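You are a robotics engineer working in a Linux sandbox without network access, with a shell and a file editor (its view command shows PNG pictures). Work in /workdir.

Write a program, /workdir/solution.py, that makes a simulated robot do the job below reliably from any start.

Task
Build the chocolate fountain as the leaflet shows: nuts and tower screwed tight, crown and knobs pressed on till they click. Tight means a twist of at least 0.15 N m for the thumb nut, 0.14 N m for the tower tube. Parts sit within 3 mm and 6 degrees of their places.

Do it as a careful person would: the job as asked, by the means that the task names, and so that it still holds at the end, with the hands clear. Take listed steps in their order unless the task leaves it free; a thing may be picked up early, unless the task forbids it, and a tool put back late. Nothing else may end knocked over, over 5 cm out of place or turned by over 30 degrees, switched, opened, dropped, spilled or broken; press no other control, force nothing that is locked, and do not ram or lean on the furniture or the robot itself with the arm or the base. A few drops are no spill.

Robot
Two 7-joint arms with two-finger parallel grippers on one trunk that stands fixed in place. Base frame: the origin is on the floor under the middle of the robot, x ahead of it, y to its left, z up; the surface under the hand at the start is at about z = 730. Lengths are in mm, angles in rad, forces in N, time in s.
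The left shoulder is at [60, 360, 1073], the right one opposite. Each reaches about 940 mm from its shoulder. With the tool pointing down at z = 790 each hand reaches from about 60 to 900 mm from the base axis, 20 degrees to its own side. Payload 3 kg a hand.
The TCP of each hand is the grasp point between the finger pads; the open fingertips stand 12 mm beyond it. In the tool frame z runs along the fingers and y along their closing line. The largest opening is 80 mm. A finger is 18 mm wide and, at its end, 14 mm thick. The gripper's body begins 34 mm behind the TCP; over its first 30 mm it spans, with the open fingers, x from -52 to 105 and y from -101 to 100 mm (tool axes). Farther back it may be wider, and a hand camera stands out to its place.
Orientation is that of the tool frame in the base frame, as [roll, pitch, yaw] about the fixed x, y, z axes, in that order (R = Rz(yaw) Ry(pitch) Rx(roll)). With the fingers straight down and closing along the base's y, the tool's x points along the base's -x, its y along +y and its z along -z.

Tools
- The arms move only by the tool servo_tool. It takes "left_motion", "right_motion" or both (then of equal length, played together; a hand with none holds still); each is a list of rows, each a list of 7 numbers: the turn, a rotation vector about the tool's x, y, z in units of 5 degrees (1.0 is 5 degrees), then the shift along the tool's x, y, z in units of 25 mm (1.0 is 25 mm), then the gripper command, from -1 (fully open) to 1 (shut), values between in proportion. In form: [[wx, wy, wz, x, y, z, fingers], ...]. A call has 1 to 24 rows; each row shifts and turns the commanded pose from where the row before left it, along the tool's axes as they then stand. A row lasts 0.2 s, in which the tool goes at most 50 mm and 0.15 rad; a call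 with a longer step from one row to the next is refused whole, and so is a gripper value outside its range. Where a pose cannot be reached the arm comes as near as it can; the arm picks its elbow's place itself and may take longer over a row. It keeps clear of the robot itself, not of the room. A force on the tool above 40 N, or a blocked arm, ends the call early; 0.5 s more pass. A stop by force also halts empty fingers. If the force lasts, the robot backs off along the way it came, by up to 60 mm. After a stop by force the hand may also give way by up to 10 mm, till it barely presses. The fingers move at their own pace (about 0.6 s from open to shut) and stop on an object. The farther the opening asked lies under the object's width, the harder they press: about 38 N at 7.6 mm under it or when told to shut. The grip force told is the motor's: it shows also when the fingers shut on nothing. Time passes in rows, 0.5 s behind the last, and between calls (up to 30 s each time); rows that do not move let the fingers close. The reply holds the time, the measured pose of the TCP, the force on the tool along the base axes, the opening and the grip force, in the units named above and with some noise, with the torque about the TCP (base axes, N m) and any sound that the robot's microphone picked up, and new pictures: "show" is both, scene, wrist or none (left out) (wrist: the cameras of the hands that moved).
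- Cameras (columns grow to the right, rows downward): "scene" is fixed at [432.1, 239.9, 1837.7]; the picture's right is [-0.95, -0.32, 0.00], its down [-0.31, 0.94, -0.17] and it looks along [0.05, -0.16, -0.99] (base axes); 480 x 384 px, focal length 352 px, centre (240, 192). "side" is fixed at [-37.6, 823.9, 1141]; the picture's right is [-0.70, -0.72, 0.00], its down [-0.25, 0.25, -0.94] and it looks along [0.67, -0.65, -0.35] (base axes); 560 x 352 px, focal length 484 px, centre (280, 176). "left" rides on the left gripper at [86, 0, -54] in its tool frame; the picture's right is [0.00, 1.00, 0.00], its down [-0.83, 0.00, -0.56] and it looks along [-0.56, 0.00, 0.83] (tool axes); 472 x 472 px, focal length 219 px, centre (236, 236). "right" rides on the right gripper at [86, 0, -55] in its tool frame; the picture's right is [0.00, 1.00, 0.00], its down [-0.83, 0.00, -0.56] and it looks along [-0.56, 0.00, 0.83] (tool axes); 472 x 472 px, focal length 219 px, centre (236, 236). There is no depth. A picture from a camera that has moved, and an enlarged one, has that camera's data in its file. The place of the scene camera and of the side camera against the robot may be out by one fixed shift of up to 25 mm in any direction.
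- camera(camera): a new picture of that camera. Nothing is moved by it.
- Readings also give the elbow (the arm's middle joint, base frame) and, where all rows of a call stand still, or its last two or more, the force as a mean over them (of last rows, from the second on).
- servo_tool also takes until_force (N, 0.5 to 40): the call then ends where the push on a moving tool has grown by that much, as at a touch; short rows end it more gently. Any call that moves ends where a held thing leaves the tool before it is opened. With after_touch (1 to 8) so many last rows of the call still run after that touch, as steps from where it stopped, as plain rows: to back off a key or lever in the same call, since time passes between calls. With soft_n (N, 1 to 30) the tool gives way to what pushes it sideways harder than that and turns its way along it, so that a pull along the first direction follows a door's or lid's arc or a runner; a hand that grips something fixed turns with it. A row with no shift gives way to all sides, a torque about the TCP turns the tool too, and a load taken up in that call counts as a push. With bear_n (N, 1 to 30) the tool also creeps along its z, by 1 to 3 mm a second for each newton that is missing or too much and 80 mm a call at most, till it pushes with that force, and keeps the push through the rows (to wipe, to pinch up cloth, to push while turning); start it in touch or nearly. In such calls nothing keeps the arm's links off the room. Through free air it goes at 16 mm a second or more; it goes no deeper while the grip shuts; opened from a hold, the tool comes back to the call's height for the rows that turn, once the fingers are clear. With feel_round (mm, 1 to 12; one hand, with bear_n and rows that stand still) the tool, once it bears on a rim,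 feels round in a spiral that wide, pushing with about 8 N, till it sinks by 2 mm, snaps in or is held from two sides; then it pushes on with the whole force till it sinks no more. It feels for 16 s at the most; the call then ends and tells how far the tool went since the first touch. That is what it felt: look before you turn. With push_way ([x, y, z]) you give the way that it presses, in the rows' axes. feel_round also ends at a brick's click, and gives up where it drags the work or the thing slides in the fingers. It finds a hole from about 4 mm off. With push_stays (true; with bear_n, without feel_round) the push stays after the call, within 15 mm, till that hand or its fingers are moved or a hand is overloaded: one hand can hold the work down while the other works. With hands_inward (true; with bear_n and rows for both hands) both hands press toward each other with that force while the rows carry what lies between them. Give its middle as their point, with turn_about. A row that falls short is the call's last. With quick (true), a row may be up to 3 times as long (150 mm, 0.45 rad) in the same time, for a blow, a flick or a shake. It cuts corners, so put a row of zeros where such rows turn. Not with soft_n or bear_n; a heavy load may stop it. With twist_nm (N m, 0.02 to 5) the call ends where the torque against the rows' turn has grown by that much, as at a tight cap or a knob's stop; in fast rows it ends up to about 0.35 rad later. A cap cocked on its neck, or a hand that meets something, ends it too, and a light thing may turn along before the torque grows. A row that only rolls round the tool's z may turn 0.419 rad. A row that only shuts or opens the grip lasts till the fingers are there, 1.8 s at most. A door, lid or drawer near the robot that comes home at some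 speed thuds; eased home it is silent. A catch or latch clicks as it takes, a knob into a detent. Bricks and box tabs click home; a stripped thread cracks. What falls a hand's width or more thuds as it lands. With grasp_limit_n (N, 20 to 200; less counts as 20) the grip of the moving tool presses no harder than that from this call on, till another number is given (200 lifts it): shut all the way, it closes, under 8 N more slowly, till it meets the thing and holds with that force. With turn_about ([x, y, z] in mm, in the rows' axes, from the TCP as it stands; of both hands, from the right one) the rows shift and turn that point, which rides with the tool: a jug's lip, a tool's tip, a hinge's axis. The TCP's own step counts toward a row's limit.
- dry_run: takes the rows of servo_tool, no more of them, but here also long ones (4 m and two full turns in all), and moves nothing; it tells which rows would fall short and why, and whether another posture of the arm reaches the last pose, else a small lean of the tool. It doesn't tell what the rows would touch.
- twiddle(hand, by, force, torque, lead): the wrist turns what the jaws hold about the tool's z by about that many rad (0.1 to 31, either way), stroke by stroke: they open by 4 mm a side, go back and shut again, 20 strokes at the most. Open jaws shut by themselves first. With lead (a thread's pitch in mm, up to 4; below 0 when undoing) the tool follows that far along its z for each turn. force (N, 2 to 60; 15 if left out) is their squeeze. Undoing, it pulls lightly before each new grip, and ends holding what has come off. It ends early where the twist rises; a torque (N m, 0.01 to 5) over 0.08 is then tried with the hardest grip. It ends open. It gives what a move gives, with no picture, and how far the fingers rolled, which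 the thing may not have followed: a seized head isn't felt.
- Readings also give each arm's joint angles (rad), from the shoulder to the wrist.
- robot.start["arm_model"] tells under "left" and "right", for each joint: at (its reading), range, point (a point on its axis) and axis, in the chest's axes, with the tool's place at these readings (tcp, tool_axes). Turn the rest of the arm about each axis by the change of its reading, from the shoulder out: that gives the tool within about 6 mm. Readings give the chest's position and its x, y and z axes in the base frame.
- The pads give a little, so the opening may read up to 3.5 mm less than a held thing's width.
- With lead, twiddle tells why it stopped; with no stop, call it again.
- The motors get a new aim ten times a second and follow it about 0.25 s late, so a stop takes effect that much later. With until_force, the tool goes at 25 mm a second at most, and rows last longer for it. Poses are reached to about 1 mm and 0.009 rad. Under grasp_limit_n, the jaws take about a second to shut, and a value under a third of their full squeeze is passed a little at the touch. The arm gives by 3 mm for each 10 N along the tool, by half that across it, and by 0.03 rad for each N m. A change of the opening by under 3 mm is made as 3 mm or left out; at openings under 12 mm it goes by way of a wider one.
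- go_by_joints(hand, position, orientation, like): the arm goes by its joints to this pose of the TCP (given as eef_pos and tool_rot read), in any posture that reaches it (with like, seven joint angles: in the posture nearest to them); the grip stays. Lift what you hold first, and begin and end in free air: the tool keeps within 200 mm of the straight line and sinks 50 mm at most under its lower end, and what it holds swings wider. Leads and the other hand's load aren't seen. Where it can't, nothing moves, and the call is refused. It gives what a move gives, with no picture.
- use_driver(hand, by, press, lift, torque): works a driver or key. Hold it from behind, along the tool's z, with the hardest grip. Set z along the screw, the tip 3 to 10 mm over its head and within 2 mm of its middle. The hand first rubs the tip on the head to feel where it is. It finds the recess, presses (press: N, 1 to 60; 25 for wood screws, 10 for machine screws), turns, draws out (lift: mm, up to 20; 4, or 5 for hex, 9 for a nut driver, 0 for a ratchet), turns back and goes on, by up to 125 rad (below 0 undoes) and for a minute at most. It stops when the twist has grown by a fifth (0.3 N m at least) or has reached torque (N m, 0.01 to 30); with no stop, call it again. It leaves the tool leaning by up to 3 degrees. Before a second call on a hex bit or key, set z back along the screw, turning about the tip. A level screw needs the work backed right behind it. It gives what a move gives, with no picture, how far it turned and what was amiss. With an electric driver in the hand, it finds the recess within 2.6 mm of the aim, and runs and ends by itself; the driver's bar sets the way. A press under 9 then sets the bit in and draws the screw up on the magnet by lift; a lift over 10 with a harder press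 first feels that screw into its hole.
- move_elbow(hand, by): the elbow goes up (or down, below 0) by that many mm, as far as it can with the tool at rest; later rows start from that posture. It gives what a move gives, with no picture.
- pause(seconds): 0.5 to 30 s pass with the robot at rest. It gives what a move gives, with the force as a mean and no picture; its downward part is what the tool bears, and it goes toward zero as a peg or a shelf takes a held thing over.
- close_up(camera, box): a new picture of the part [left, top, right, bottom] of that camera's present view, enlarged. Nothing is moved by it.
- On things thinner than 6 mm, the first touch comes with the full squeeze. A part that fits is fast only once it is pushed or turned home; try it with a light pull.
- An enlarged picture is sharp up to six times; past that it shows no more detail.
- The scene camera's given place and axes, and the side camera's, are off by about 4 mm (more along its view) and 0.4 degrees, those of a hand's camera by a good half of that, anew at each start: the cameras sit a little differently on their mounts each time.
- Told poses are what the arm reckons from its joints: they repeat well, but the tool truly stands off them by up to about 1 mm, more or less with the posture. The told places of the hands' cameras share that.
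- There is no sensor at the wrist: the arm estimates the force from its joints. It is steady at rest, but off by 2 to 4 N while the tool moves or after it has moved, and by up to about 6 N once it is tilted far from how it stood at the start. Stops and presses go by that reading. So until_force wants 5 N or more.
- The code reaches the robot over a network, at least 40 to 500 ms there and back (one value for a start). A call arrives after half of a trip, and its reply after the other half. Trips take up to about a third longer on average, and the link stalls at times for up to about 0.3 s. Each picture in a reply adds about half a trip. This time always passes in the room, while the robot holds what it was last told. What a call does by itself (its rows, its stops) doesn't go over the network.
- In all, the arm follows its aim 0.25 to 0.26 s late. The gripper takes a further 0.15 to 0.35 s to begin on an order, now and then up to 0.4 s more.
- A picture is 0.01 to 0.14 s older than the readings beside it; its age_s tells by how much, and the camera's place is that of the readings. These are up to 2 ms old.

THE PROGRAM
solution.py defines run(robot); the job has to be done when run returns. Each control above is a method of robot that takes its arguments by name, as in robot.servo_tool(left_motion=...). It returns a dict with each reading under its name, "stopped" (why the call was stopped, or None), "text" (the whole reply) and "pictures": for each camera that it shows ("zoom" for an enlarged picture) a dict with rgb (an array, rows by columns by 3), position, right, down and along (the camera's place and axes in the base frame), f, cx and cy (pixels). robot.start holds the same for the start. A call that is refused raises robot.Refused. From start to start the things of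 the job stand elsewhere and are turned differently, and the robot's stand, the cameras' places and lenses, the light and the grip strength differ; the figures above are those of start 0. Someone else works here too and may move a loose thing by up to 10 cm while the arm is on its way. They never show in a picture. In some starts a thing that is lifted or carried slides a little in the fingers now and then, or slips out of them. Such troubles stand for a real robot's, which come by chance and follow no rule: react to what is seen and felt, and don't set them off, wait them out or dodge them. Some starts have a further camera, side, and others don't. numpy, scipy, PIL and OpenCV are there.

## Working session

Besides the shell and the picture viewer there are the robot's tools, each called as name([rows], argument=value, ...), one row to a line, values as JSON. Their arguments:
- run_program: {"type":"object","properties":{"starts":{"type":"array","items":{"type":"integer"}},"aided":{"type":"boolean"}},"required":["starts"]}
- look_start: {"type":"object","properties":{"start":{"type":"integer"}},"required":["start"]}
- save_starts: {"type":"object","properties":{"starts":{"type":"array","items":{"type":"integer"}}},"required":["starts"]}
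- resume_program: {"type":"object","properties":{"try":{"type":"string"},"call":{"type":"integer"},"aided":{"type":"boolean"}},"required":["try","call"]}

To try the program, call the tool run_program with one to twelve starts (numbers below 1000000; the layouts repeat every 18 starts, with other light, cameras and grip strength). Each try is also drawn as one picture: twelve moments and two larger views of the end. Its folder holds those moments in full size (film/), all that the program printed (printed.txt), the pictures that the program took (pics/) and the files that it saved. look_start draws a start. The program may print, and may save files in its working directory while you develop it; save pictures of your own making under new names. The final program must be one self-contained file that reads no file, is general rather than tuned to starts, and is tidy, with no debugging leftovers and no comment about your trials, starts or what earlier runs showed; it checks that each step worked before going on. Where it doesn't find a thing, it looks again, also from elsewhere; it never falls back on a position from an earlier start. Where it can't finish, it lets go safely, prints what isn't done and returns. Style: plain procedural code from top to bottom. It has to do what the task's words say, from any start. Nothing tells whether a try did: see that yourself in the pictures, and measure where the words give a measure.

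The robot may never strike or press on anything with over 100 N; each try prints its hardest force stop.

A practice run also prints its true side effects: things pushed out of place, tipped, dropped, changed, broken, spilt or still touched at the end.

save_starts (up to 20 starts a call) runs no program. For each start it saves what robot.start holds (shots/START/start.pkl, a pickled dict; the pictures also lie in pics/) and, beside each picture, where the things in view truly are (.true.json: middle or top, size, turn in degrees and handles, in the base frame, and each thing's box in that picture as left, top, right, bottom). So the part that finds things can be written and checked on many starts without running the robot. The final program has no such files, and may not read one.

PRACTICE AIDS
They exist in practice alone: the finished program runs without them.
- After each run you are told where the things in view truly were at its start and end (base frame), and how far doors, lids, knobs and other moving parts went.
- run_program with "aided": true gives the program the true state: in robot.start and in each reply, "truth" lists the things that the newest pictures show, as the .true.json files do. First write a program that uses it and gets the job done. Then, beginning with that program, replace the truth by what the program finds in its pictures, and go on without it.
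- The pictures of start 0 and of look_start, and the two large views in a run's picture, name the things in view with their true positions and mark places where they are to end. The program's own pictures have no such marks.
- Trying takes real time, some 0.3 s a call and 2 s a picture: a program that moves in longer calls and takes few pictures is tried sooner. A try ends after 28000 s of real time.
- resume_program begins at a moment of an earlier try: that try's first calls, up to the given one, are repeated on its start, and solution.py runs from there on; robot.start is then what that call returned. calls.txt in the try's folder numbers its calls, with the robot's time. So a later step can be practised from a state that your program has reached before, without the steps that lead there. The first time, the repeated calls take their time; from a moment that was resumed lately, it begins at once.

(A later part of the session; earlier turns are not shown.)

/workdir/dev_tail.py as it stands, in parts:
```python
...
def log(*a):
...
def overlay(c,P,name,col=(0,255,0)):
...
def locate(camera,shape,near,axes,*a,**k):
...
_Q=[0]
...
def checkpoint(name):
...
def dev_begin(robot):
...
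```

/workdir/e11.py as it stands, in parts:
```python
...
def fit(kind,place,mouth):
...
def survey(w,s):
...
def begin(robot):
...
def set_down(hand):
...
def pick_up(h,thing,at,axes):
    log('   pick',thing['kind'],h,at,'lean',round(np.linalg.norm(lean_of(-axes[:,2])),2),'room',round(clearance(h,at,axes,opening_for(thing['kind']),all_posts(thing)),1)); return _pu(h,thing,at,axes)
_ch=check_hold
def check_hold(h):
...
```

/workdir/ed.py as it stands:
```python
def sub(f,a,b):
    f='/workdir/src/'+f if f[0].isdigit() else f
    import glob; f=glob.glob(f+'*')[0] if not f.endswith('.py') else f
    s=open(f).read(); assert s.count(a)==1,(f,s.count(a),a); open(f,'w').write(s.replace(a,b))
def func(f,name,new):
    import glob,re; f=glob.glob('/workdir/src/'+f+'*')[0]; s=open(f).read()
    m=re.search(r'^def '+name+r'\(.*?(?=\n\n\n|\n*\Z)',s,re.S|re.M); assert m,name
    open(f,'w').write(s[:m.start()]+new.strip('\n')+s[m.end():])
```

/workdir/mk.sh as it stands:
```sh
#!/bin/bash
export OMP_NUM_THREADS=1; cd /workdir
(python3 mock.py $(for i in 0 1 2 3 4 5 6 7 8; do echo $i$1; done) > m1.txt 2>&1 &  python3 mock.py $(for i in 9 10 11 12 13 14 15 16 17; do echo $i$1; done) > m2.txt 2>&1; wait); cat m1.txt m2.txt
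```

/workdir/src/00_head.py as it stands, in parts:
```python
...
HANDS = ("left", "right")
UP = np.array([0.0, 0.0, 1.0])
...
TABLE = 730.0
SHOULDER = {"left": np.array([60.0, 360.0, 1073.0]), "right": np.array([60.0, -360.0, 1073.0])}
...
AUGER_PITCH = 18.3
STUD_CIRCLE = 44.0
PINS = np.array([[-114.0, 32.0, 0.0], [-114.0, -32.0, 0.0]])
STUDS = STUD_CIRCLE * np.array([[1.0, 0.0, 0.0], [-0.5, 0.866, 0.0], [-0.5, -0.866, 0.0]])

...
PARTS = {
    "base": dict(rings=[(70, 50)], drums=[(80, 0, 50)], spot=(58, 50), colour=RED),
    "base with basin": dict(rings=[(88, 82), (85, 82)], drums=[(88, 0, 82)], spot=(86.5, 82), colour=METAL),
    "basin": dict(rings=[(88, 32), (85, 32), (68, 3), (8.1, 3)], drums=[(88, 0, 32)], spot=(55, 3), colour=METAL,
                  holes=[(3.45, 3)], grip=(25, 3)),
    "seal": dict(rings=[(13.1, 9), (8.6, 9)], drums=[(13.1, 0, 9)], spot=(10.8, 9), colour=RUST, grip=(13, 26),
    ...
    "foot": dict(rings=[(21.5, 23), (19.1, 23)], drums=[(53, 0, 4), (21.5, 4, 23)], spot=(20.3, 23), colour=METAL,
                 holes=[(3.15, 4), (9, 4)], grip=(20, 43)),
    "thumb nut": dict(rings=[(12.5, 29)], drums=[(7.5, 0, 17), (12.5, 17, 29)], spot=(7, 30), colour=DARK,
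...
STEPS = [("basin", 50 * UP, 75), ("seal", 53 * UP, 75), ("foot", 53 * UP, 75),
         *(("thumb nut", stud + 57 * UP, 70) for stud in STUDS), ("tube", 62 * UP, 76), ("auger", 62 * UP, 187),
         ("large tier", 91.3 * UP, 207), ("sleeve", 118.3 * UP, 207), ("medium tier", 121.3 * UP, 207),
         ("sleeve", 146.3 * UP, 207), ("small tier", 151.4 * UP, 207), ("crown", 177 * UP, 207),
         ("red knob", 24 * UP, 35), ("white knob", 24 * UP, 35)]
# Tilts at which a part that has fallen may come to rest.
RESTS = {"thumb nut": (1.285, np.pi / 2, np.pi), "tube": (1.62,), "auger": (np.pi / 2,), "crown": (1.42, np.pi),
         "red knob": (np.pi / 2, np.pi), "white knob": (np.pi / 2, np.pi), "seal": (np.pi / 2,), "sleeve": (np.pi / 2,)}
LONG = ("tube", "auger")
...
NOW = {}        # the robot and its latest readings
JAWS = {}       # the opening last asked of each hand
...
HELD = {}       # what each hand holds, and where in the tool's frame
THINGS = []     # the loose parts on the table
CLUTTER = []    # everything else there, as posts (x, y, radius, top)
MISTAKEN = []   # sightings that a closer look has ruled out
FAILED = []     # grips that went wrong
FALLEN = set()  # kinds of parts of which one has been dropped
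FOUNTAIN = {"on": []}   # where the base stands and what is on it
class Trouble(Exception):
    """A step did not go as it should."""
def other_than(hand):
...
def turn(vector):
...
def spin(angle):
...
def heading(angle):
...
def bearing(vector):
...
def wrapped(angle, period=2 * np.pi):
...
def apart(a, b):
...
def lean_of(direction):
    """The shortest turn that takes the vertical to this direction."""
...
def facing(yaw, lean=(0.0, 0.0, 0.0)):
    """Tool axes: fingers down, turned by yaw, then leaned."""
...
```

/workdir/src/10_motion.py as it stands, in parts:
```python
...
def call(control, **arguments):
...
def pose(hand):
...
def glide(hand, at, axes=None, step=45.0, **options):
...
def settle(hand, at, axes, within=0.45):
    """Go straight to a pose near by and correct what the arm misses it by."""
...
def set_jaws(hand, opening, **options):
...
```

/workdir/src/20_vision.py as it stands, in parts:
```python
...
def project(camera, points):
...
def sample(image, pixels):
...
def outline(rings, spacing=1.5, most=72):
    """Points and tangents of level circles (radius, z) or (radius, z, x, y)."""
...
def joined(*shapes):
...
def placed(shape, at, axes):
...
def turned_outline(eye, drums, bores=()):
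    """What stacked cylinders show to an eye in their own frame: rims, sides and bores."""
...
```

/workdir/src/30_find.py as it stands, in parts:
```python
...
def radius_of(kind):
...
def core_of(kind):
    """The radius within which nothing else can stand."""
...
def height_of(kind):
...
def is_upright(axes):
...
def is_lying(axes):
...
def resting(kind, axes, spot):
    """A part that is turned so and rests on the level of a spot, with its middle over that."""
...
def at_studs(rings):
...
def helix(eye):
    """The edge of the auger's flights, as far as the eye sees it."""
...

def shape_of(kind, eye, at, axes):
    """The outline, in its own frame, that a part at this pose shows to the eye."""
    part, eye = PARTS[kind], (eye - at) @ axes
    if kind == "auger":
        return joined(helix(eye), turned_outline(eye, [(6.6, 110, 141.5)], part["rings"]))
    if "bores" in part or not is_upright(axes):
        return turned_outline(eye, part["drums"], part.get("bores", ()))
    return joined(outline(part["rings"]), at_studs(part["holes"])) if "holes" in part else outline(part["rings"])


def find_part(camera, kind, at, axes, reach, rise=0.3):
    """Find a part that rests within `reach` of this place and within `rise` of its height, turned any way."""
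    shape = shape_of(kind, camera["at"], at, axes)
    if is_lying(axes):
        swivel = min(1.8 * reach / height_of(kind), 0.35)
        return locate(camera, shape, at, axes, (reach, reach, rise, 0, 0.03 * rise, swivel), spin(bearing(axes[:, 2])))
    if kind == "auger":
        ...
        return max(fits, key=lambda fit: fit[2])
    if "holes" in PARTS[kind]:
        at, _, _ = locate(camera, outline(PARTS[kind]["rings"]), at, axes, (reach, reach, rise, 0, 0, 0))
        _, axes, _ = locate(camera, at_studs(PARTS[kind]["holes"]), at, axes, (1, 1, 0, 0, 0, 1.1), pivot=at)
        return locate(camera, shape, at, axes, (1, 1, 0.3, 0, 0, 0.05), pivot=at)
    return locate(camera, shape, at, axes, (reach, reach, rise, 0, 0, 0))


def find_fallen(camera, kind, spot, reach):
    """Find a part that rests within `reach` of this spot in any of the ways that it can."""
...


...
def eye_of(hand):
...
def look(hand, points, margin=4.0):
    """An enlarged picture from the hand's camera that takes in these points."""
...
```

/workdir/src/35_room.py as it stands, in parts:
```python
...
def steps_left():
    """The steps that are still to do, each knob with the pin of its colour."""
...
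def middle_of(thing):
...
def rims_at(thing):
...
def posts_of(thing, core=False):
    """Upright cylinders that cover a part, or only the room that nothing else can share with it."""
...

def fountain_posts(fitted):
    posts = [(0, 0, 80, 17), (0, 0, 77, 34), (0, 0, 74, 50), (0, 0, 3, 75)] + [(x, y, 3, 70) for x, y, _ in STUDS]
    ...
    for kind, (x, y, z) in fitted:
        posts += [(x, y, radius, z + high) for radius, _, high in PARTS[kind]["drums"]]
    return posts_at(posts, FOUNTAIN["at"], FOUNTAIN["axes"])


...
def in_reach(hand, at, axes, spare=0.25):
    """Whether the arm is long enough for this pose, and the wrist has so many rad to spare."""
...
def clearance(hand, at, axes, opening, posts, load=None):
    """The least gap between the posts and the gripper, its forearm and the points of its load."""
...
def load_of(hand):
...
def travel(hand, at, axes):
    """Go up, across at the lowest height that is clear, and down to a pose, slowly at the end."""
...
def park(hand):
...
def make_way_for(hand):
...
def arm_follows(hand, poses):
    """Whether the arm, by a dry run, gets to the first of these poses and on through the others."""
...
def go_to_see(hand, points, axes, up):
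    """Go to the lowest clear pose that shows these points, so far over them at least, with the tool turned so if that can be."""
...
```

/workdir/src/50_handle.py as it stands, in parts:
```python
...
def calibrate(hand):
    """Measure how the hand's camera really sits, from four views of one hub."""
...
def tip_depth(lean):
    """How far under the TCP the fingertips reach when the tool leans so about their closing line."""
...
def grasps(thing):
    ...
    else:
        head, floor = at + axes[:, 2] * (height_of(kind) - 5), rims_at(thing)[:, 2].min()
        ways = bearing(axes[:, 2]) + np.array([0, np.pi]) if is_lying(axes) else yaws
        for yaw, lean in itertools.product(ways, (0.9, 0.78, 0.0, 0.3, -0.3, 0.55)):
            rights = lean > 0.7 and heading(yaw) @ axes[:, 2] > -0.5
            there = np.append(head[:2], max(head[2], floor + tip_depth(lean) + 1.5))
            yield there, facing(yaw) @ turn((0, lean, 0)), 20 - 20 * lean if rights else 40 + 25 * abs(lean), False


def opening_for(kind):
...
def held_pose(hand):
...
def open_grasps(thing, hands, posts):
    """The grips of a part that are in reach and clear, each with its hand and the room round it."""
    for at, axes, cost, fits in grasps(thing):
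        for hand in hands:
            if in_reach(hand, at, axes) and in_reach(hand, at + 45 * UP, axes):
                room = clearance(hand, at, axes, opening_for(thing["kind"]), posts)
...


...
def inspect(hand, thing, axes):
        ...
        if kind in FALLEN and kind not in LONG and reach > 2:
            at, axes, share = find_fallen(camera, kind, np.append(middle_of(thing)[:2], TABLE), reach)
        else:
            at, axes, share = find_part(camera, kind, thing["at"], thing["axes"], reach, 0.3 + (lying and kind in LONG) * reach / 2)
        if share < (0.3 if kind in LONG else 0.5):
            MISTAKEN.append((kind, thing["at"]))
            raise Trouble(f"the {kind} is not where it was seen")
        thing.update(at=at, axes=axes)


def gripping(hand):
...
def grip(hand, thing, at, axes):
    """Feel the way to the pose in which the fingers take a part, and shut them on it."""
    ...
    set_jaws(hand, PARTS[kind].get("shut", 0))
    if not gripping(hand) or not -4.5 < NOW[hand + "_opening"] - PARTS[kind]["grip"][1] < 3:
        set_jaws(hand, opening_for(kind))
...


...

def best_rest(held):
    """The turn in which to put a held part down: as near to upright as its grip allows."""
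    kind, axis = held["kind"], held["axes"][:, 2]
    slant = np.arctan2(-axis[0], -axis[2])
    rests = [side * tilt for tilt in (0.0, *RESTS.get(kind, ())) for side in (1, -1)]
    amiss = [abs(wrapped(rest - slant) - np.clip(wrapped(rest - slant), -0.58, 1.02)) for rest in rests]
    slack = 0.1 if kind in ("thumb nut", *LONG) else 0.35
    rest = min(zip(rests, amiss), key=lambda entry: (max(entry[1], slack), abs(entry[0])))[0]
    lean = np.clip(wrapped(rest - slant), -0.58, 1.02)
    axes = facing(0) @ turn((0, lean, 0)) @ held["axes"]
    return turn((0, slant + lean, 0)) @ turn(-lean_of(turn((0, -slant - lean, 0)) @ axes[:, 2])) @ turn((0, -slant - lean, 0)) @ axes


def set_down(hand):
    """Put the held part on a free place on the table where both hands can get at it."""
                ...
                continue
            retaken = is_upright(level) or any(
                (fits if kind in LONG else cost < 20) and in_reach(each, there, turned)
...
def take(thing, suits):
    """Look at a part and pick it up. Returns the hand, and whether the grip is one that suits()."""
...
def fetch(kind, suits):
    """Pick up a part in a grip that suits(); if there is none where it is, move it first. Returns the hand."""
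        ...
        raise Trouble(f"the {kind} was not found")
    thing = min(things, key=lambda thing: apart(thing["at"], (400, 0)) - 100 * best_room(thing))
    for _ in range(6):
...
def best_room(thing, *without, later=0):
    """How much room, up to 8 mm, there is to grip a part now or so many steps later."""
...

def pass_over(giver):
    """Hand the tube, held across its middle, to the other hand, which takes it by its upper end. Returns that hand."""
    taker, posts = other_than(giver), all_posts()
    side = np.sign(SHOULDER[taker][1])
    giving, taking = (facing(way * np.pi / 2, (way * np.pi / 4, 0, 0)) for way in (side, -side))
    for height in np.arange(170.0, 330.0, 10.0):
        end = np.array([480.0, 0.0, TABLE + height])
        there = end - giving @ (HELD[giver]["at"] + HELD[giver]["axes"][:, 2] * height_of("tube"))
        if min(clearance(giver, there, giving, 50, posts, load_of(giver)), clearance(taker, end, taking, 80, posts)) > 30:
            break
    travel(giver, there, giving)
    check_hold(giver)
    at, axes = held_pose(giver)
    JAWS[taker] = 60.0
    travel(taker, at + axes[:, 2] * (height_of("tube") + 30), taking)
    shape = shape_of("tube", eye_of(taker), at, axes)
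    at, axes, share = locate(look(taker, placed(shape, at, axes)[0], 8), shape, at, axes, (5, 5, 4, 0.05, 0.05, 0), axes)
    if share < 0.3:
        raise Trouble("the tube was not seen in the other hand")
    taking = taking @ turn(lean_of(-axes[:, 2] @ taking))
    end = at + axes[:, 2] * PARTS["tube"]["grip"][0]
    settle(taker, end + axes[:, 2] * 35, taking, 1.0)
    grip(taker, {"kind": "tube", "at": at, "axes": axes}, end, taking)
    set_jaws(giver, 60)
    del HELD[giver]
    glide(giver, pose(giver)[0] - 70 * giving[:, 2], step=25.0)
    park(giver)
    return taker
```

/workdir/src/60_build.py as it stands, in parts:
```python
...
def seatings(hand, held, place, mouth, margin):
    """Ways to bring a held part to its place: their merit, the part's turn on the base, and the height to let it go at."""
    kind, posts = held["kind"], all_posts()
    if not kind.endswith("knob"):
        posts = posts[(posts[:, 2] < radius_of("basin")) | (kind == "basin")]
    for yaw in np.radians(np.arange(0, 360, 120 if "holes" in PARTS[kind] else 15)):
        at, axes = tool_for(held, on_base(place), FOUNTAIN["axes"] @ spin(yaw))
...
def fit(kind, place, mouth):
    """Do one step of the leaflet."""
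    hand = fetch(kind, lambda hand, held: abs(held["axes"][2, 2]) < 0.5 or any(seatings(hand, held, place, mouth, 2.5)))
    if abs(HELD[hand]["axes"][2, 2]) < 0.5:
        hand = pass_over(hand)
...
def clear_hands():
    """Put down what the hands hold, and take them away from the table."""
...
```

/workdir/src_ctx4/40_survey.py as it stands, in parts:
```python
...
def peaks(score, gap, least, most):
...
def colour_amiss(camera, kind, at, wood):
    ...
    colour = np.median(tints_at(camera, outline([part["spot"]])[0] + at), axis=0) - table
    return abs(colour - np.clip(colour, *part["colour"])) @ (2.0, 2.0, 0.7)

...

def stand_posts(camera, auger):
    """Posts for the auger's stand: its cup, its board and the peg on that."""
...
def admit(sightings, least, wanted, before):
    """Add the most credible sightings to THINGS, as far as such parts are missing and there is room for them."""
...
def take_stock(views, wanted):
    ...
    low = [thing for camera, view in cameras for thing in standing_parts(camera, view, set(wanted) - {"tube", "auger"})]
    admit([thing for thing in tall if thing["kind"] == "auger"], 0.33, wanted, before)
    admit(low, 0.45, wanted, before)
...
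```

View /workdir/v/a.png

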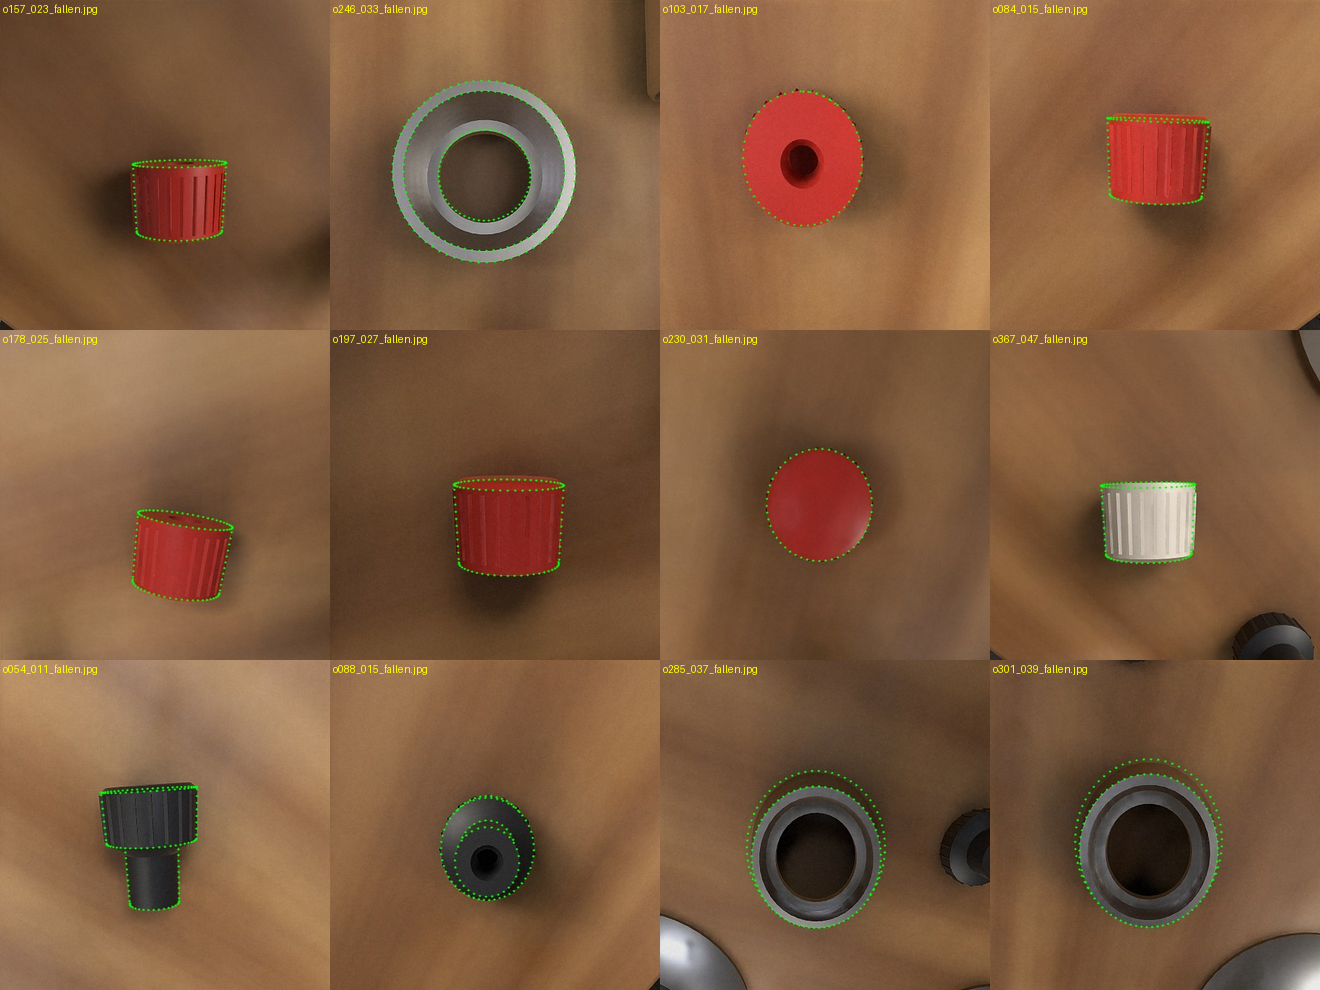

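```bash
cd /workdir; cat > p3.py <<'EOF'
from ed import *
sub('00','''RESTS = {"thumb nut": (1.285, np.pi / 2, np.pi), "tube": (1.62,), "auger": (np.pi / 2,), "crown": (1.42, np.pi),
         "red knob": (np.pi / 2, np.pi), "white knob": (np.pi / 2, np.pi), "seal": (np.pi / 2,), "sleeve": (np.pi / 2,)}''',
'''RESTS = {"thumb nut": (1.285, np.pi / 2, np.pi), "tube": (1.62,), "auger": (np.pi / 2,), "crown": (1.42, np.pi),
         "red knob": (np.pi / 2, np.pi), "white knob": (np.pi / 2, np.pi), "foot": (np.pi,)}''')
sub('00','''holes=[(3.15, 4), (9, 4)], grip=(20, 43)),''','''holes=[(3.15, 4), (9, 4)], grip=(20, 43), under=dict(rings=[(21.5, 0)], holes=[(3.15, 0), (9, 0)])),''')
sub('00','''FALLEN = set()  # kinds of parts of which one has been dropped''','''FALLEN = set()  # kinds of parts of which one may have fallen''')
func('30','shape_of','''
def face_of(kind, eye):
    """The part's entry, with what shows from beneath if the eye, in the part's frame, is there."""
    return PARTS[kind] | (PARTS[kind].get("under", {}) if eye[2] < 0 else {})


def shape_of(kind, eye, at, axes):
    """The outline, in its own frame, that a part at this pose shows to the eye."""
    eye = (eye - at) @ axes
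    part = face_of(kind, eye)
    if kind == "auger":
        return joined(helix(eye), turned_outline(eye, [(6.6, 110, 141.5)], part["rings"]))
    if "bores" in part or kind == "crown" and eye[2] < height_of(kind) + 0.4 * np.hypot(*eye[:2]):
        return turned_outline(eye, part["drums"], part.get("bores", ()))
    return joined(outline(part["rings"]), at_studs(part["holes"])) if "holes" in part else outline(part["rings"])
''')
sub('30','''    if "holes" in PARTS[kind]:
        at, _, _ = locate(camera, outline(PARTS[kind]["rings"]), at, axes, (reach, reach, rise, 0, 0, 0))
        _, axes, _ = locate(camera, at_studs(PARTS[kind]["holes"]), at''','''    if "holes" in PARTS[kind]:
        part = face_of(kind, (camera["at"] - at) @ axes)
        at, _, _ = locate(camera, outline(part["rings"]), at, axes, (reach, reach, rise, 0, 0, 0))
        _, axes, _ = locate(camera, at_studs(part["holes"]), at''')
func('30','find_fallen','''
def find_fallen(camera, kind, spot, reach, rise):
    """Find a part that rests within `reach` of this spot in any of the ways that it can."""
    fits = []
    for tilt in (0.0, *RESTS.get(kind, ())):
        for way in np.radians(np.arange(0, 360, 30)) if 0 < tilt < 3 else [0.0]:
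            guess = resting(kind, spin(way) @ turn((0, tilt, 0)), spot)
            fits.append(find_part(camera, kind, guess["at"], guess["axes"], reach, rise))
    fits.sort(key=lambda fit: -fit[2])
    at, axes, share = max((find_part(camera, kind, *fit[:2], 2.0, rise) for fit in fits[:6]), key=lambda fit: fit[2])
    if kind.endswith("knob") and not is_lying(axes):
        top = np.append(at[:2], spot[2] + height_of(kind))
        bore, face = (np.median(sample(camera["rgb"], project(camera, outline([(radius, 0)])[0] + top)[None]).sum(2))
                      for radius in (1.2, 7))
        at, axes = (top, turn((np.pi, 0, 0))) if bore < 0.7 * face else (top - height_of(kind) * UP, np.eye(3))
    return at, axes, share
''')
# room
func('35','all_posts','''
def in_basin(thing):
    return bool(FOUNTAIN["on"]) and apart(middle_of(thing), FOUNTAIN["at"]) < 80


def all_posts(*but, later=0, hollow=False):
    """Posts for everything but these parts, as it stands now or will stand so many steps later.

    The basin counts as solid unless the fingers are to go into it."""
    steps = steps_left()[:later]
    gone = {kind for kind, _, _ in steps} - {kind for kind, _, _ in steps_left()[later:]}
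    things = [thing for thing in THINGS if thing["kind"] not in gone and not any(thing is other for other in but)]
    loose = [post for thing in things for post in posts_of(thing)]
    fitted = FOUNTAIN["on"] + [(kind, place) for kind, place, _ in steps]
    return np.array([*CLUTTER, *loose, *fountain_posts(fitted, hollow or any(map(in_basin, but)))])
''')
sub('35','def fountain_posts(fitted):','def fountain_posts(fitted, hollow=False):')
sub('35','''        posts += [(x, y, radius, z + high) for radius, _, high in PARTS[kind]["drums"]]
''','''        if kind == "basin" and hollow:
            posts += [(*84 * heading(angle)[:2], 4, z + 32) for angle in np.radians(np.arange(0, 360, 5))]
        else:
            posts += [(x, y, radius, z + high) for radius, _, high in PARTS[kind]["drums"]]
''')
sub('60','''    kind, posts = held["kind"], all_posts()
    if not kind.endswith("knob"):
        posts = posts[(posts[:, 2] < radius_of("basin")) | (kind == "basin")]
''','''    kind, posts = held["kind"], all_posts(hollow=np.hypot(*place[:2]) < 80)
''')
# survey
sub('40','''def stand_posts(''','''def off_colour(tint, kind):
    return abs(tint - np.clip(tint, *PARTS[kind]["colour"])) @ (2.0, 2.0, 0.7)


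def disc(radius):
    return (np.hypot(*np.meshgrid(*2 * [np.arange(-50.0, 51.0)])) < radius).astype(np.float32)


def stray_parts(view, kinds):
    """Where parts of these kinds may have fallen: patches of their colour with bare table round them."""
    tint = view["tint"] - view["wood"]
    bare = ((abs(tint[..., 0]) < 0.17) & (tint[..., 1] > -0.28) & view["seen"]).astype(np.float32)
    tint[..., 2] -= cv2.blur(tint[..., 2] * bare, (81, 81)) / (cv2.blur(bare, (81, 81)) + 1e-3)
    found = []
    for kind in kinds:
        inner, outer = disc(core_of(kind) + 3), disc(core_of(kind) + 22) - disc(core_of(kind) + 10)
        match = ((off_colour(tint, kind) < 0.1) & view["seen"]).astype(np.float32)
        score = cv2.filter2D(match, -1, inner / inner.sum()) * cv2.filter2D(bare, -1, outer / outer.sum())
        for index in peaks(score, 31, 0.15, 8):
            spot = np.append(view["grid"][index][:2], TABLE)
            found.append({"kind": kind, "at": spot, "axes": np.eye(3), "score": 0.42 + 0.4 * score[index]})
    return found


def stand_posts(''')
sub('40','''    return abs(colour - np.clip(colour, *part["colour"])) @ (2.0, 2.0, 0.7)''','''    return off_colour(colour, kind)''')
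sub('40','''    admit([thing for thing in tall if thing["kind"] == "auger"]''','''    strays = FALLEN & set(wanted) & set(RESTS) - set(LONG)
    low += [thing for _, view in cameras for thing in stray_parts(view, strays)]
    admit([thing for thing in tall if thing["kind"] == "auger"]''')
# handling
sub('50','''    else:
        head, floor = at + axes[:, 2] * (height_of(kind) - 5), rims_at(thing)[:, 2].min()
        ways = bearing(axes[:, 2]) + np.array([0, np.pi]) if is_lying(axes) else yaws
        for yaw, lean in itertools.product(ways, (0.9, 0.78, 0.0, 0.3, -0.3, 0.55)):
            rights = lean > 0.7 and heading(yaw) @ axes[:, 2] > -0.5
            there = np.append(head[:2], max(head[2], floor + tip_depth(lean) + 1.5))
            yield there, facing(yaw) @ turn((0, lean, 0)), 20 - 20 * lean if rights else 40 + 25 * abs(lean), False
''','''    elif is_lying(axes):
        head, floor = at + axes[:, 2] * (height_of(kind) - 6), rims_at(thing)[:, 2].min()
        for way, lean, higher in itertools.product((0, np.pi), (0.9, 0.78, 0.0, 0.3, -0.3, 0.55), (0, 4)):
            there = np.append(head[:2], max(head[2], floor + tip_depth(lean) + 1.5) + higher)
            cost = 20 - 20 * lean + 3 * way if lean > 0.7 else 50 + 25 * abs(lean)
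            yield there, facing(bearing(axes[:, 2]) + way) @ turn((0, lean, 0)), cost + 2 * higher, False
    elif kind == "foot":
        for arm, way in itertools.product(STUDS @ axes.T / STUD_CIRCLE, (0, np.pi)):
            yield at + 6 * arm - 6 * UP, facing(bearing(arm) + way), 0.0, True
    else:
        for yaw, lean in itertools.product(yaws, leans[:5]):
            yield at + UP * (tip_depth(lean) - 12), facing(yaw) @ turn((0, lean, 0)), 25 * abs(lean), lean == 0
''')
sub('50','''    for at, axes, cost, fits in grasps(thing):
        for hand in hands:
            if in_reach(hand, at, axes) and''','''    for at, axes, cost, fits in grasps(thing):
        for hand in hands if axes[2, 2] < -0.97 or not in_basin(thing) else ():
            if in_reach(hand, at, axes) and''')
sub('50','''            at, axes, share = find_fallen(camera, kind, np.append(middle_of(thing)[:2], TABLE), reach)
''','''            floor = np.append(middle_of(thing)[:2], TABLE + BASIN_FLOOR * in_basin(thing))
            at, axes, share = find_fallen(camera, kind, floor, reach, 0.3 + 4 * in_basin(thing))
''')
sub('00','STUD_CIRCLE = 44.0\n','STUD_CIRCLE = 44.0\nBASIN_FLOOR = 53.0\n')
sub('50','''        if share < (0.3 if kind in LONG else 0.5):
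            MISTAKEN.append((kind, thing["at"]))
''','''        if share < (0.3 if kind in LONG else 0.45):
            MISTAKEN.append((kind, thing["at"]))
            FALLEN.add(kind)
''')
sub('50','''    if not gripping(hand) or not -4.5 < NOW[hand + "_opening"] - PARTS[kind]["grip"][1] < 3:''',
'''    widths = [PARTS[kind]["grip"][1]] + [2 * radius for radius, _, _ in PARTS[kind]["drums"] if not is_upright(thing["axes"])]
    if not gripping(hand) or not any(-4.5 < NOW[hand + "_opening"] - width < 3 for width in widths):''')
func('50','best_rest','''
def best_rest(held):
    """The turn in which to put a held part down: upright if its grip allows, else on its head, else on its side."""
    kind, axis = held["kind"], held["axes"][:, 2]
    slant, slack = np.arctan2(-axis[0], -axis[2]), 0.1 if kind in ("thumb nut", *LONG) else 0.35
    options = []
    for tilt, side in itertools.product((0.0, *RESTS.get(kind, ())), (1, -1)):
        due = wrapped(side * tilt - slant)
        lean = np.clip(due, -0.58, 1.02)
        options.append((max(abs(due - lean), slack), round(np.sin(tilt), 2), lean))
    lean = min(options)[2]
    tilted, axes = turn((0, slant + lean, 0)), facing(0) @ turn((0, lean, 0)) @ held["axes"]
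    return tilted @ turn(-lean_of(axes[:, 2] @ tilted)) @ tilted.T @ axes
''')
sub('50','''            retaken = is_upright(level) or any(''','''            retaken = not is_lying(level) or any(''')
sub('50','''apart(thing["at"], (400, 0)) - 100 * best_room(thing))''','''apart(thing["at"], (400, 0)) - 100 * best_room(thing) - 2000 * in_basin(thing))''')
func('50','pass_over','''
def pass_over(giver):
    """Hand a part, held across its middle or by its bottom, to the other hand, which takes it by its top. Returns that hand."""
    taker, kind, posts = other_than(giver), HELD[giver]["kind"], all_posts()
    side, end_on = np.sign(SHOULDER[taker][1]), is_upright(HELD[giver]["axes"])
    lean = side * np.array([np.pi / (2 if end_on else 4), 0, 0])
    giving, taking = facing(side * np.pi / 2, lean), facing(0 if end_on else -side * np.pi / 2, -lean)
    for height in np.arange(170.0, 400.0, 10.0):
        end = np.array([480.0, 0.0, TABLE + height])
        there = end - giving @ (HELD[giver]["at"] + HELD[giver]["axes"][:, 2] * height_of(kind))
        if min(clearance(giver, there, giving, 50, posts, load_of(giver)), clearance(taker, end, taking, 80, posts)) > 30:
            break
    travel(giver, there, giving)
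    check_hold(giver)
    at, axes = held_pose(giver)
    JAWS[taker] = opening_for(kind) + 12
    travel(taker, at + axes[:, 2] * (height_of(kind) + 30), taking)
    shape = shape_of(kind, eye_of(taker), at, axes)
    at, axes, share = locate(look(taker, placed(shape, at, axes)[0], 8), shape, at, axes, (5, 5, 2, 0.05, 0.05, 0.05), axes)
    if share < 0.3:
        raise Trouble(f"the {kind} was not seen in the other hand")
    taking = taking @ turn(lean_of(-axes[:, 2] @ taking))
    end = at + axes[:, 2] * PARTS[kind]["grip"][0]
    settle(taker, end + axes[:, 2] * 30, taking, 1.0)
    grip(taker, {"kind": kind, "at": at, "axes": axes}, end, taking)
    set_jaws(giver, NOW[giver + "_opening"] + 24)
    del HELD[giver]
    glide(giver, pose(giver)[0] - 70 * giving[:, 2], step=25.0)
    park(giver)
    return taker
''')
sub('60','''    hand = fetch(kind, lambda hand, held: abs(held["axes"][2, 2]) < 0.5 or any(seatings(hand, held, place, mouth, 2.5)))
    if abs(HELD[hand]["axes"][2, 2]) < 0.5:''','''    hand = fetch(kind, lambda hand, held: held["axes"][2, 2] > -0.5 or any(seatings(hand, held, place, mouth, 2.5)))
    if HELD[hand]["axes"][2, 2] > -0.5:''')
EOF
python3 p3.py
cat > e14.py <<'EOF'
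# turn parts upside down, then right them with the real pipeline; drop auger
_ff=find_fallen
def find_fallen(c,kind,*a):
    global find_part
    keep=find_part; find_part=_find_part; _Q[0]=1
    r=_ff(c,kind,*a); find_part=keep; _Q[0]=0
    log('    fallen',kind,r[0],'tilt',round(np.degrees(np.arccos(np.clip(r[1][2,2],-1,1)))),'share',round(r[2],2)); overlay(c,placed(shape_of(kind,c['at'],r[0],r[1]),r[0],r[1])[0],'fallen')
    return r
def truth_of(kind):
    tr=call('camera',camera='scene')['truth']; tr=tr['things'] if isinstance(tr,dict) else tr
    return [(t['centre'],t.get('tilt')) for t in tr if {'red knob':'heat'}.get(kind,kind.split()[-1]) in t['name']]
def spill(thing,lean,to,h):
    """pick with a lean, turn the tool to another and let go low over a free place"""
    global grasps
    keep=grasps
    def gr(t):
        for yaw in np.radians(np.arange(0,360,15)):
            yield t['at']+UP*(PARTS[t['kind']]['grip'][0]+tip_depth(lean)-12-(8 if t['kind']=='auger' else 3)),facing(yaw)@turn((0,lean,0)),0,True
    grasps=gr
    try: hand,_=take(thing,lambda *a:True)
    finally: grasps=keep
    posts=all_posts(); O=[]
    for x,y,yaw in itertools.product(range(420,720,20),range(-300,420,20),np.radians(np.arange(0,360,30))):
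        room=(np.hypot(posts[:,0]-x,posts[:,1]-y)-posts[:,2]).min(); O.append((min(room,90)-abs(x-560)/20,x,y,yaw))
    for hh in (h,h+25,h+50):
      for _,x,y,yaw in sorted(O,reverse=True)[:700]:
        A=facing(yaw)@turn((0,to,0)); at=np.array([x,y,TABLE+hh])-A@(HELD[hand]['at']+HELD[hand]['axes'][:,2]*height_of(thing['kind'])/2)*(1,1,0)
        if in_reach(hand,at,A,.6) and clearance(hand,at,A,60,posts,load_of(hand))>8 and arm_follows(hand,[(at+40*UP,A),(at,A)]):
            travel(hand,at,A); set_jaws(hand,70); HELD.clear(); glide(hand,at+UP*120); park(hand); FALLEN.add(thing['kind']); log('   spilt',hh,truth_of(thing['kind'])); return
    raise Trouble('no spill')
def run(robot):
    dev_begin(robot); NOW['sounds']=''; begin(NOW['robot'])
    W=[k for k,_,_ in STEPS]
    survey(W,np.zeros(3))
    for h in HANDS:
        try: calibrate(h)
        except Trouble as e: log('!!',e)
    kinds=('auger','foot','thumb nut','red knob','crown')
    for kind in kinds:
        try: spill(max([t for t in THINGS if t['kind']==kind],key=best_room),*((.78,-.5,45) if kind=='auger' else (-.55,1.5,85)))
        except Trouble as e: log('!! TROUBLE',e); clear_hands()
        if kind!='crown': THINGS.extend(dict(kind='crown',at=np.array([*c[:2],TABLE]),axes=np.eye(3),fake=1) for c,t in truth_of(kind) if t)
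    THINGS[:]=[t for t in THINGS if 'fake' not in t]
    survey(W,np.zeros(3)); checkpoint('spilt'); log('SURVEY',[(t['kind'],t['at'][:2].round().tolist(),round(float(t['score']),2)) for t in THINGS if t['kind'] in kinds])
    c=np.array(truth_of('auger')[0][0]); h=min(HANDS,key=lambda h:apart(SHOULDER[h],c)); make_way_for(h); JAWS[h]=80
    P=outline([(70,0)])[0]+c; go_to_see(h,P,facing(0),80); look(h,P,5); log('auger pic',NOW['robot'].n)
    for kind in kinds[1:]:
        try:
            log('--',kind,truth_of(kind)); T=[c for c,t in truth_of(kind) if t]
            things=[t for t in THINGS if t['kind']==kind and T and apart(middle_of(t),T[0])<25]
            if not things: continue
            thing=things[0]
            for i in range(4):
                hand,direct=take(thing,lambda *a:True)
                if direct and HELD[hand]['axes'][2,2]>-.5: hand=pass_over(hand); check_hold(hand)
                thing=set_down(hand); log('   TRUTH',truth_of(kind),direct)
                if direct: break
        except Trouble as e:
            log('!! TROUBLE',e); clear_hands()
EOF
sed -n '/^_sd=set_down/,$p' e11.py >> e14.py; python3 build.py e14.py; ./mk.sh | grep -E '!!|OUT|Error|line'
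```

```text
(no output)
```

run_program(starts=[74,70,54], aided=true)

```text
start 74: the program ran to its end; ended at 196 s after 100 calls; force stops 0; side effects: none; picture: runs/034_start74/film.png
truly, at the start (base frame, mm): fountain base middle [615.0, 40.0, 767.0], turned -100.0 degrees; fountain basin middle [496.0, 259.0, 746.0], turned -90.0 degrees; shaft seal middle [440.0, -63.0, 734.0], turned -67.0 degrees; tower foot middle [688.0, 240.0, 741.0], turned 68.0 degrees; auger middle [640.0, -191.0, 814.0], turned -77.0 degrees; large tier middle [746.0, 422.0, 743.0], turned 102.0 degrees; spacer sleeve middle [461.0, 399.0, 737.0], turned 167.0 degrees; medium tier middle [530.0, -321.0, 742.0], turned -35.0 degrees; spacer sleeve middle [388.0, 442.0, 737.0], turned -84.0 degrees; small tier middle [511.0, -147.0, 741.0], turned -69.0 degrees; thumb nut middle [452.0, 2.0, 745.0], turned 120.0 degrees; thumb nut middle [457.0, 61.0, 745.0], turned -161.0 degrees; thumb nut middle [389.0, -192.0, 745.0], turned 171.0 degrees; tower tube middle [847.0, -170.0, 750.0], turned -1.0 degrees; crown middle [777.0, -257.0, 745.0], turned 114.0 degrees; heat knob middle [407.0, -317.0, 739.0], turned 49.0 degrees
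truly, at the end (base frame, mm): fountain base middle [615.0, 40.0, 767.0], turned -100.0 degrees; fountain basin middle [496.0, 259.0, 746.0], turned -90.0 degrees; shaft seal middle [440.0, -63.0, 734.0], turned -67.0 degrees; tower foot middle [668.0, 286.0, 741.0], turned 155.0 degrees; auger middle [603.0, 401.0, 743.0], turned -31.0 degrees; large tier middle [746.0, 422.0, 743.0], turned 102.0 degrees; spacer sleeve middle [461.0, 399.0, 737.0], turned 167.0 degrees; medium tier middle [619.0, -327.0, 742.0], turned -33.0 degrees; spacer sleeve middle [388.0, 442.0, 737.0], turned -84.0 degrees; small tier middle [511.0, -147.0, 741.0], turned -69.0 degrees; thumb nut middle [452.0, 2.0, 745.0], turned 120.0 degrees; thumb nut middle [457.0, 61.0, 745.0], turned -161.0 degrees; thumb nut middle [389.0, -192.0, 745.0], turned 171.0 degrees; tower tube middle [847.0, -170.0, 750.0], turned -1.0 degrees; crown middle [777.0, -257.0, 745.0], turned 114.0 degrees; heat knob middle [407.0, -317.0, 739.0], turned 49.0 degrees

start 70: the program ran to its end; ended at 263 s after 141 calls; force stops 0; side effects: fountain nut0 on the floor; fountain heat on the floor; picture: runs/034_start70/film.png
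truly, at the start (base frame, mm): fountain base middle [682.0, -5.0, 767.0], turned -84.0 degrees; fountain basin middle [596.0, 209.0, 746.0], turned -90.0 degrees; shaft seal middle [848.0, -115.0, 734.0], turned 25.0 degrees; tower foot middle [764.0, 155.0, 741.0], turned 87.0 degrees; auger middle [713.0, -234.0, 813.0], turned -114.0 degrees; large tier middle [810.0, 303.0, 743.0], turned -94.0 degrees; spacer sleeve middle [514.0, 384.0, 737.0], turned 106.0 degrees; medium tier middle [943.0, -349.0, 742.0], turned -3.0 degrees; spacer sleeve middle [683.0, 370.0, 737.0], turned 71.0 degrees; small tier middle [694.0, -339.0, 741.0], turned -178.0 degrees; thumb nut middle [479.0, 89.0, 745.0], turned 22.0 degrees; thumb nut middle [560.0, -231.0, 745.0], turned -102.0 degrees; thumb nut middle [508.0, -237.0, 745.0], turned 179.0 degrees; tower tube middle [659.0, -181.0, 754.0], turned -132.0 degrees; crown middle [516.0, -361.0, 745.0], turned 80.0 degrees; heat knob middle [547.0, -134.0, 739.0], turned 37.0 degrees
truly, at the end (base frame, mm): fountain base middle [682.0, -5.0, 767.0], turned -84.0 degrees; fountain basin middle [596.0, 209.0, 746.0], turned -90.0 degrees; shaft seal middle [848.0, -115.0, 734.0], turned 25.0 degrees; tower foot middle [165.0, 100.0, 57.0], turned -3.0 degrees; auger middle [478.0, -40.0, 742.0], turned -118.0 degrees; large tier middle [810.0, 303.0, 743.0], turned -94.0 degrees; spacer sleeve middle [514.0, 384.0, 737.0], turned 106.0 degrees; medium tier middle [943.0, -349.0, 742.0], turned -3.0 degrees; spacer sleeve middle [683.0, 370.0, 737.0], turned 71.0 degrees; small tier middle [694.0, -339.0, 741.0], turned -178.0 degrees; thumb nut middle [-210.0, 339.0, 15.0], turned 178.0 degrees; thumb nut middle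 [560.0, -231.0, 745.0], turned -102.0 degrees; thumb nut middle [508.0, -237.0, 745.0], turned 179.0 degrees; tower tube middle [659.0, -181.0, 754.0], turned -132.0 degrees; crown middle [499.0, 17.0, 745.0], turned -161.0 degrees; heat knob middle [12.0, -1135.0, 12.0], turned 31.0 degrees

start 54: the program ran to its end; ended at 337 s after 151 calls; force stops 0; side effects: fountain foot on the floor; fountain heat on the floor; picture: runs/034_start54/film.png
truly, at the start (base frame, mm): fountain base middle [639.0, 150.0, 767.0], turned -93.0 degrees; fountain basin middle [546.0, 359.0, 746.0], turned -90.0 degrees; shaft seal middle [808.0, 211.0, 734.0], turned -132.0 degrees; tower foot middle [747.0, 308.0, 741.0], turned -159.0 degrees; auger middle [700.0, -89.0, 814.0], turned -97.0 degrees; large tier middle [717.0, 490.0, 743.0], turned -103.0 degrees; spacer sleeve middle [448.0, 507.0, 737.0], turned 115.0 degrees; medium tier middle [731.0, -229.0, 742.0], turned 170.0 degrees; spacer sleeve middle [581.0, 494.0, 737.0], turned 118.0 degrees; small tier middle [483.0, -222.0, 741.0], turned 45.0 degrees; thumb nut middle [491.0, 191.0, 745.0], turned 139.0 degrees; thumb nut middle [482.0, 239.0, 745.0], turned 177.0 degrees; thumb nut middle [485.0, -94.0, 745.0], turned 112.0 degrees; tower tube middle [563.0, -50.0, 750.0], turned 117.0 degrees; crown middle [447.0, -18.0, 745.0], turned -8.0 degrees; heat knob middle [490.0, 59.0, 739.0], turned 150.0 degrees
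truly, at the end (base frame, mm): fountain base middle [639.0, 150.0, 767.0], turned -93.0 degrees; fountain basin middle [546.0, 359.0, 746.0], turned -90.0 degrees; shaft seal middle [808.0, 211.0, 734.0], turned -132.0 degrees; tower foot middle [291.0, -135.0, 11.0], turned 110.0 degrees; auger middle [605.0, -178.0, 743.0], turned 61.0 degrees; large tier middle [717.0, 490.0, 743.0], turned -103.0 degrees; spacer sleeve middle [448.0, 507.0, 737.0], turned 115.0 degrees; medium tier middle [731.0, -229.0, 742.0], turned 170.0 degrees; spacer sleeve middle [581.0, 494.0, 737.0], turned 118.0 degrees; small tier middle [483.0, -222.0, 741.0], turned 45.0 degrees; thumb nut middle [491.0, 191.0, 745.0], turned 139.0 degrees; thumb nut middle [468.0, 137.0, 741.0], turned -73.0 degrees; thumb nut middle [485.0, -94.0, 745.0], turned 112.0 degrees; tower tube middle [563.0, -50.0, 750.0], turned 117.0 degrees; crown middle [515.0, -12.0, 745.0], turned 110.0 degrees; heat knob middle [183.0, 153.0, 9.0], turned -25.0 degrees
```

```bash
cd /workdir; ls; wc -l src/*; cat build.py; cat lg.sh; cat fn.sh
```

```text
build.py
dev_tail.py
e1.py
e10.py
e10m.py
e11.py
e12.py
e13.py
e14.py
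e2.py
e3.py
e4.py
e5.py
e6.py
e7.py
e8.py
e9.py
ed.py
exp_common.py
fn.sh
lg.sh
lib0.py
m1.py
m1.txt
m2.py
m2.txt
m3.py
meas.py
mk.sh
mock.py
mos.py
mount0.pkl
mount1.pkl
off.py
p1.py
p2.py
p3.py
pics
runs
sh.sh
shots
solution.py
src
src_ctx4
start0
t1.py
t10.py
t11.py
t12.py
t13.py
t2.py
t20.py
t21.py
t22.py
t3.py
t4.py
t5.py
t6.py
t7.py
t8.py
t9.py
v
white.json
  133 src/00_head.py
  113 src/10_motion.py
  204 src/20_vision.py
  143 src/30_find.py
  189 src/35_room.py
  285 src/40_survey.py
  346 src/50_handle.py
  209 src/60_build.py
 1622 total
"""build.py [exp.py|-|final] [run_dir checkpoint]"""
import sys,glob,pickle
src=''.join(open(f).read() for f in sorted(glob.glob('/workdir/src/*.py')))
if sys.argv[1]!='final':
    ck=None
    if len(sys.argv)>2:
        ck=open(f'/workdir/runs/{sys.argv[2]}/ck_{sys.argv[3]}.pkl','rb').read()
        if len(sys.argv)>4: ck=pickle.dumps((int(sys.argv[4]),*pickle.loads(ck)[1:]))
        print('resume try',sys.argv[2],'call',pickle.loads(ck)[0])
    src+=f'\n_RESUME={ck!r}\n'+open('/workdir/dev_tail.py').read()+open(sys.argv[1]).read()
open('/workdir/solution.py','w').write(src)
compile(src,'s','exec')
#!/bin/bash
# brief log: only the unusual
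for r in "$@"; do echo "== $r"
grep -E '^(!!|\?\?|SURVEY|END|Traceback|-- \()|stopped|REFUSED|fall short|out of reach|bear_n|go_by' runs/$r/log.txt | grep -vE 'loose\)|until_force=(7|7.0|15|30) .*the force on the tool changed|stopped: the twist|MISSING \[\]' | sed -E 's/ M\[[^]]*\]//; s/the force on the tool changed by as much as was asked.*/force/; s/SURVEY.*MISSING/SURVEY MISSING/; s/twidd.* t[0-9]+ \[[^]]*\] F.*rolled/twiddle/; s/ +/ /g; s/out of reach, approached as far as the arm can//' | cut -c1-200 ; done
f () 
{ 
    awk -v a="#$2 " -v b="#$3 " 'index($0,a)==1{p=1} p{print} index($0,b)==1{exit}' runs/$1/log.txt | sed -E 's/ M\[[^]]*\]//; s/the force on the tool changed by as much as was asked.*/force/; s/ +/ /g; s/push_way=\[[^]]*\]//' | cut -c1-${4:-210}
}
```

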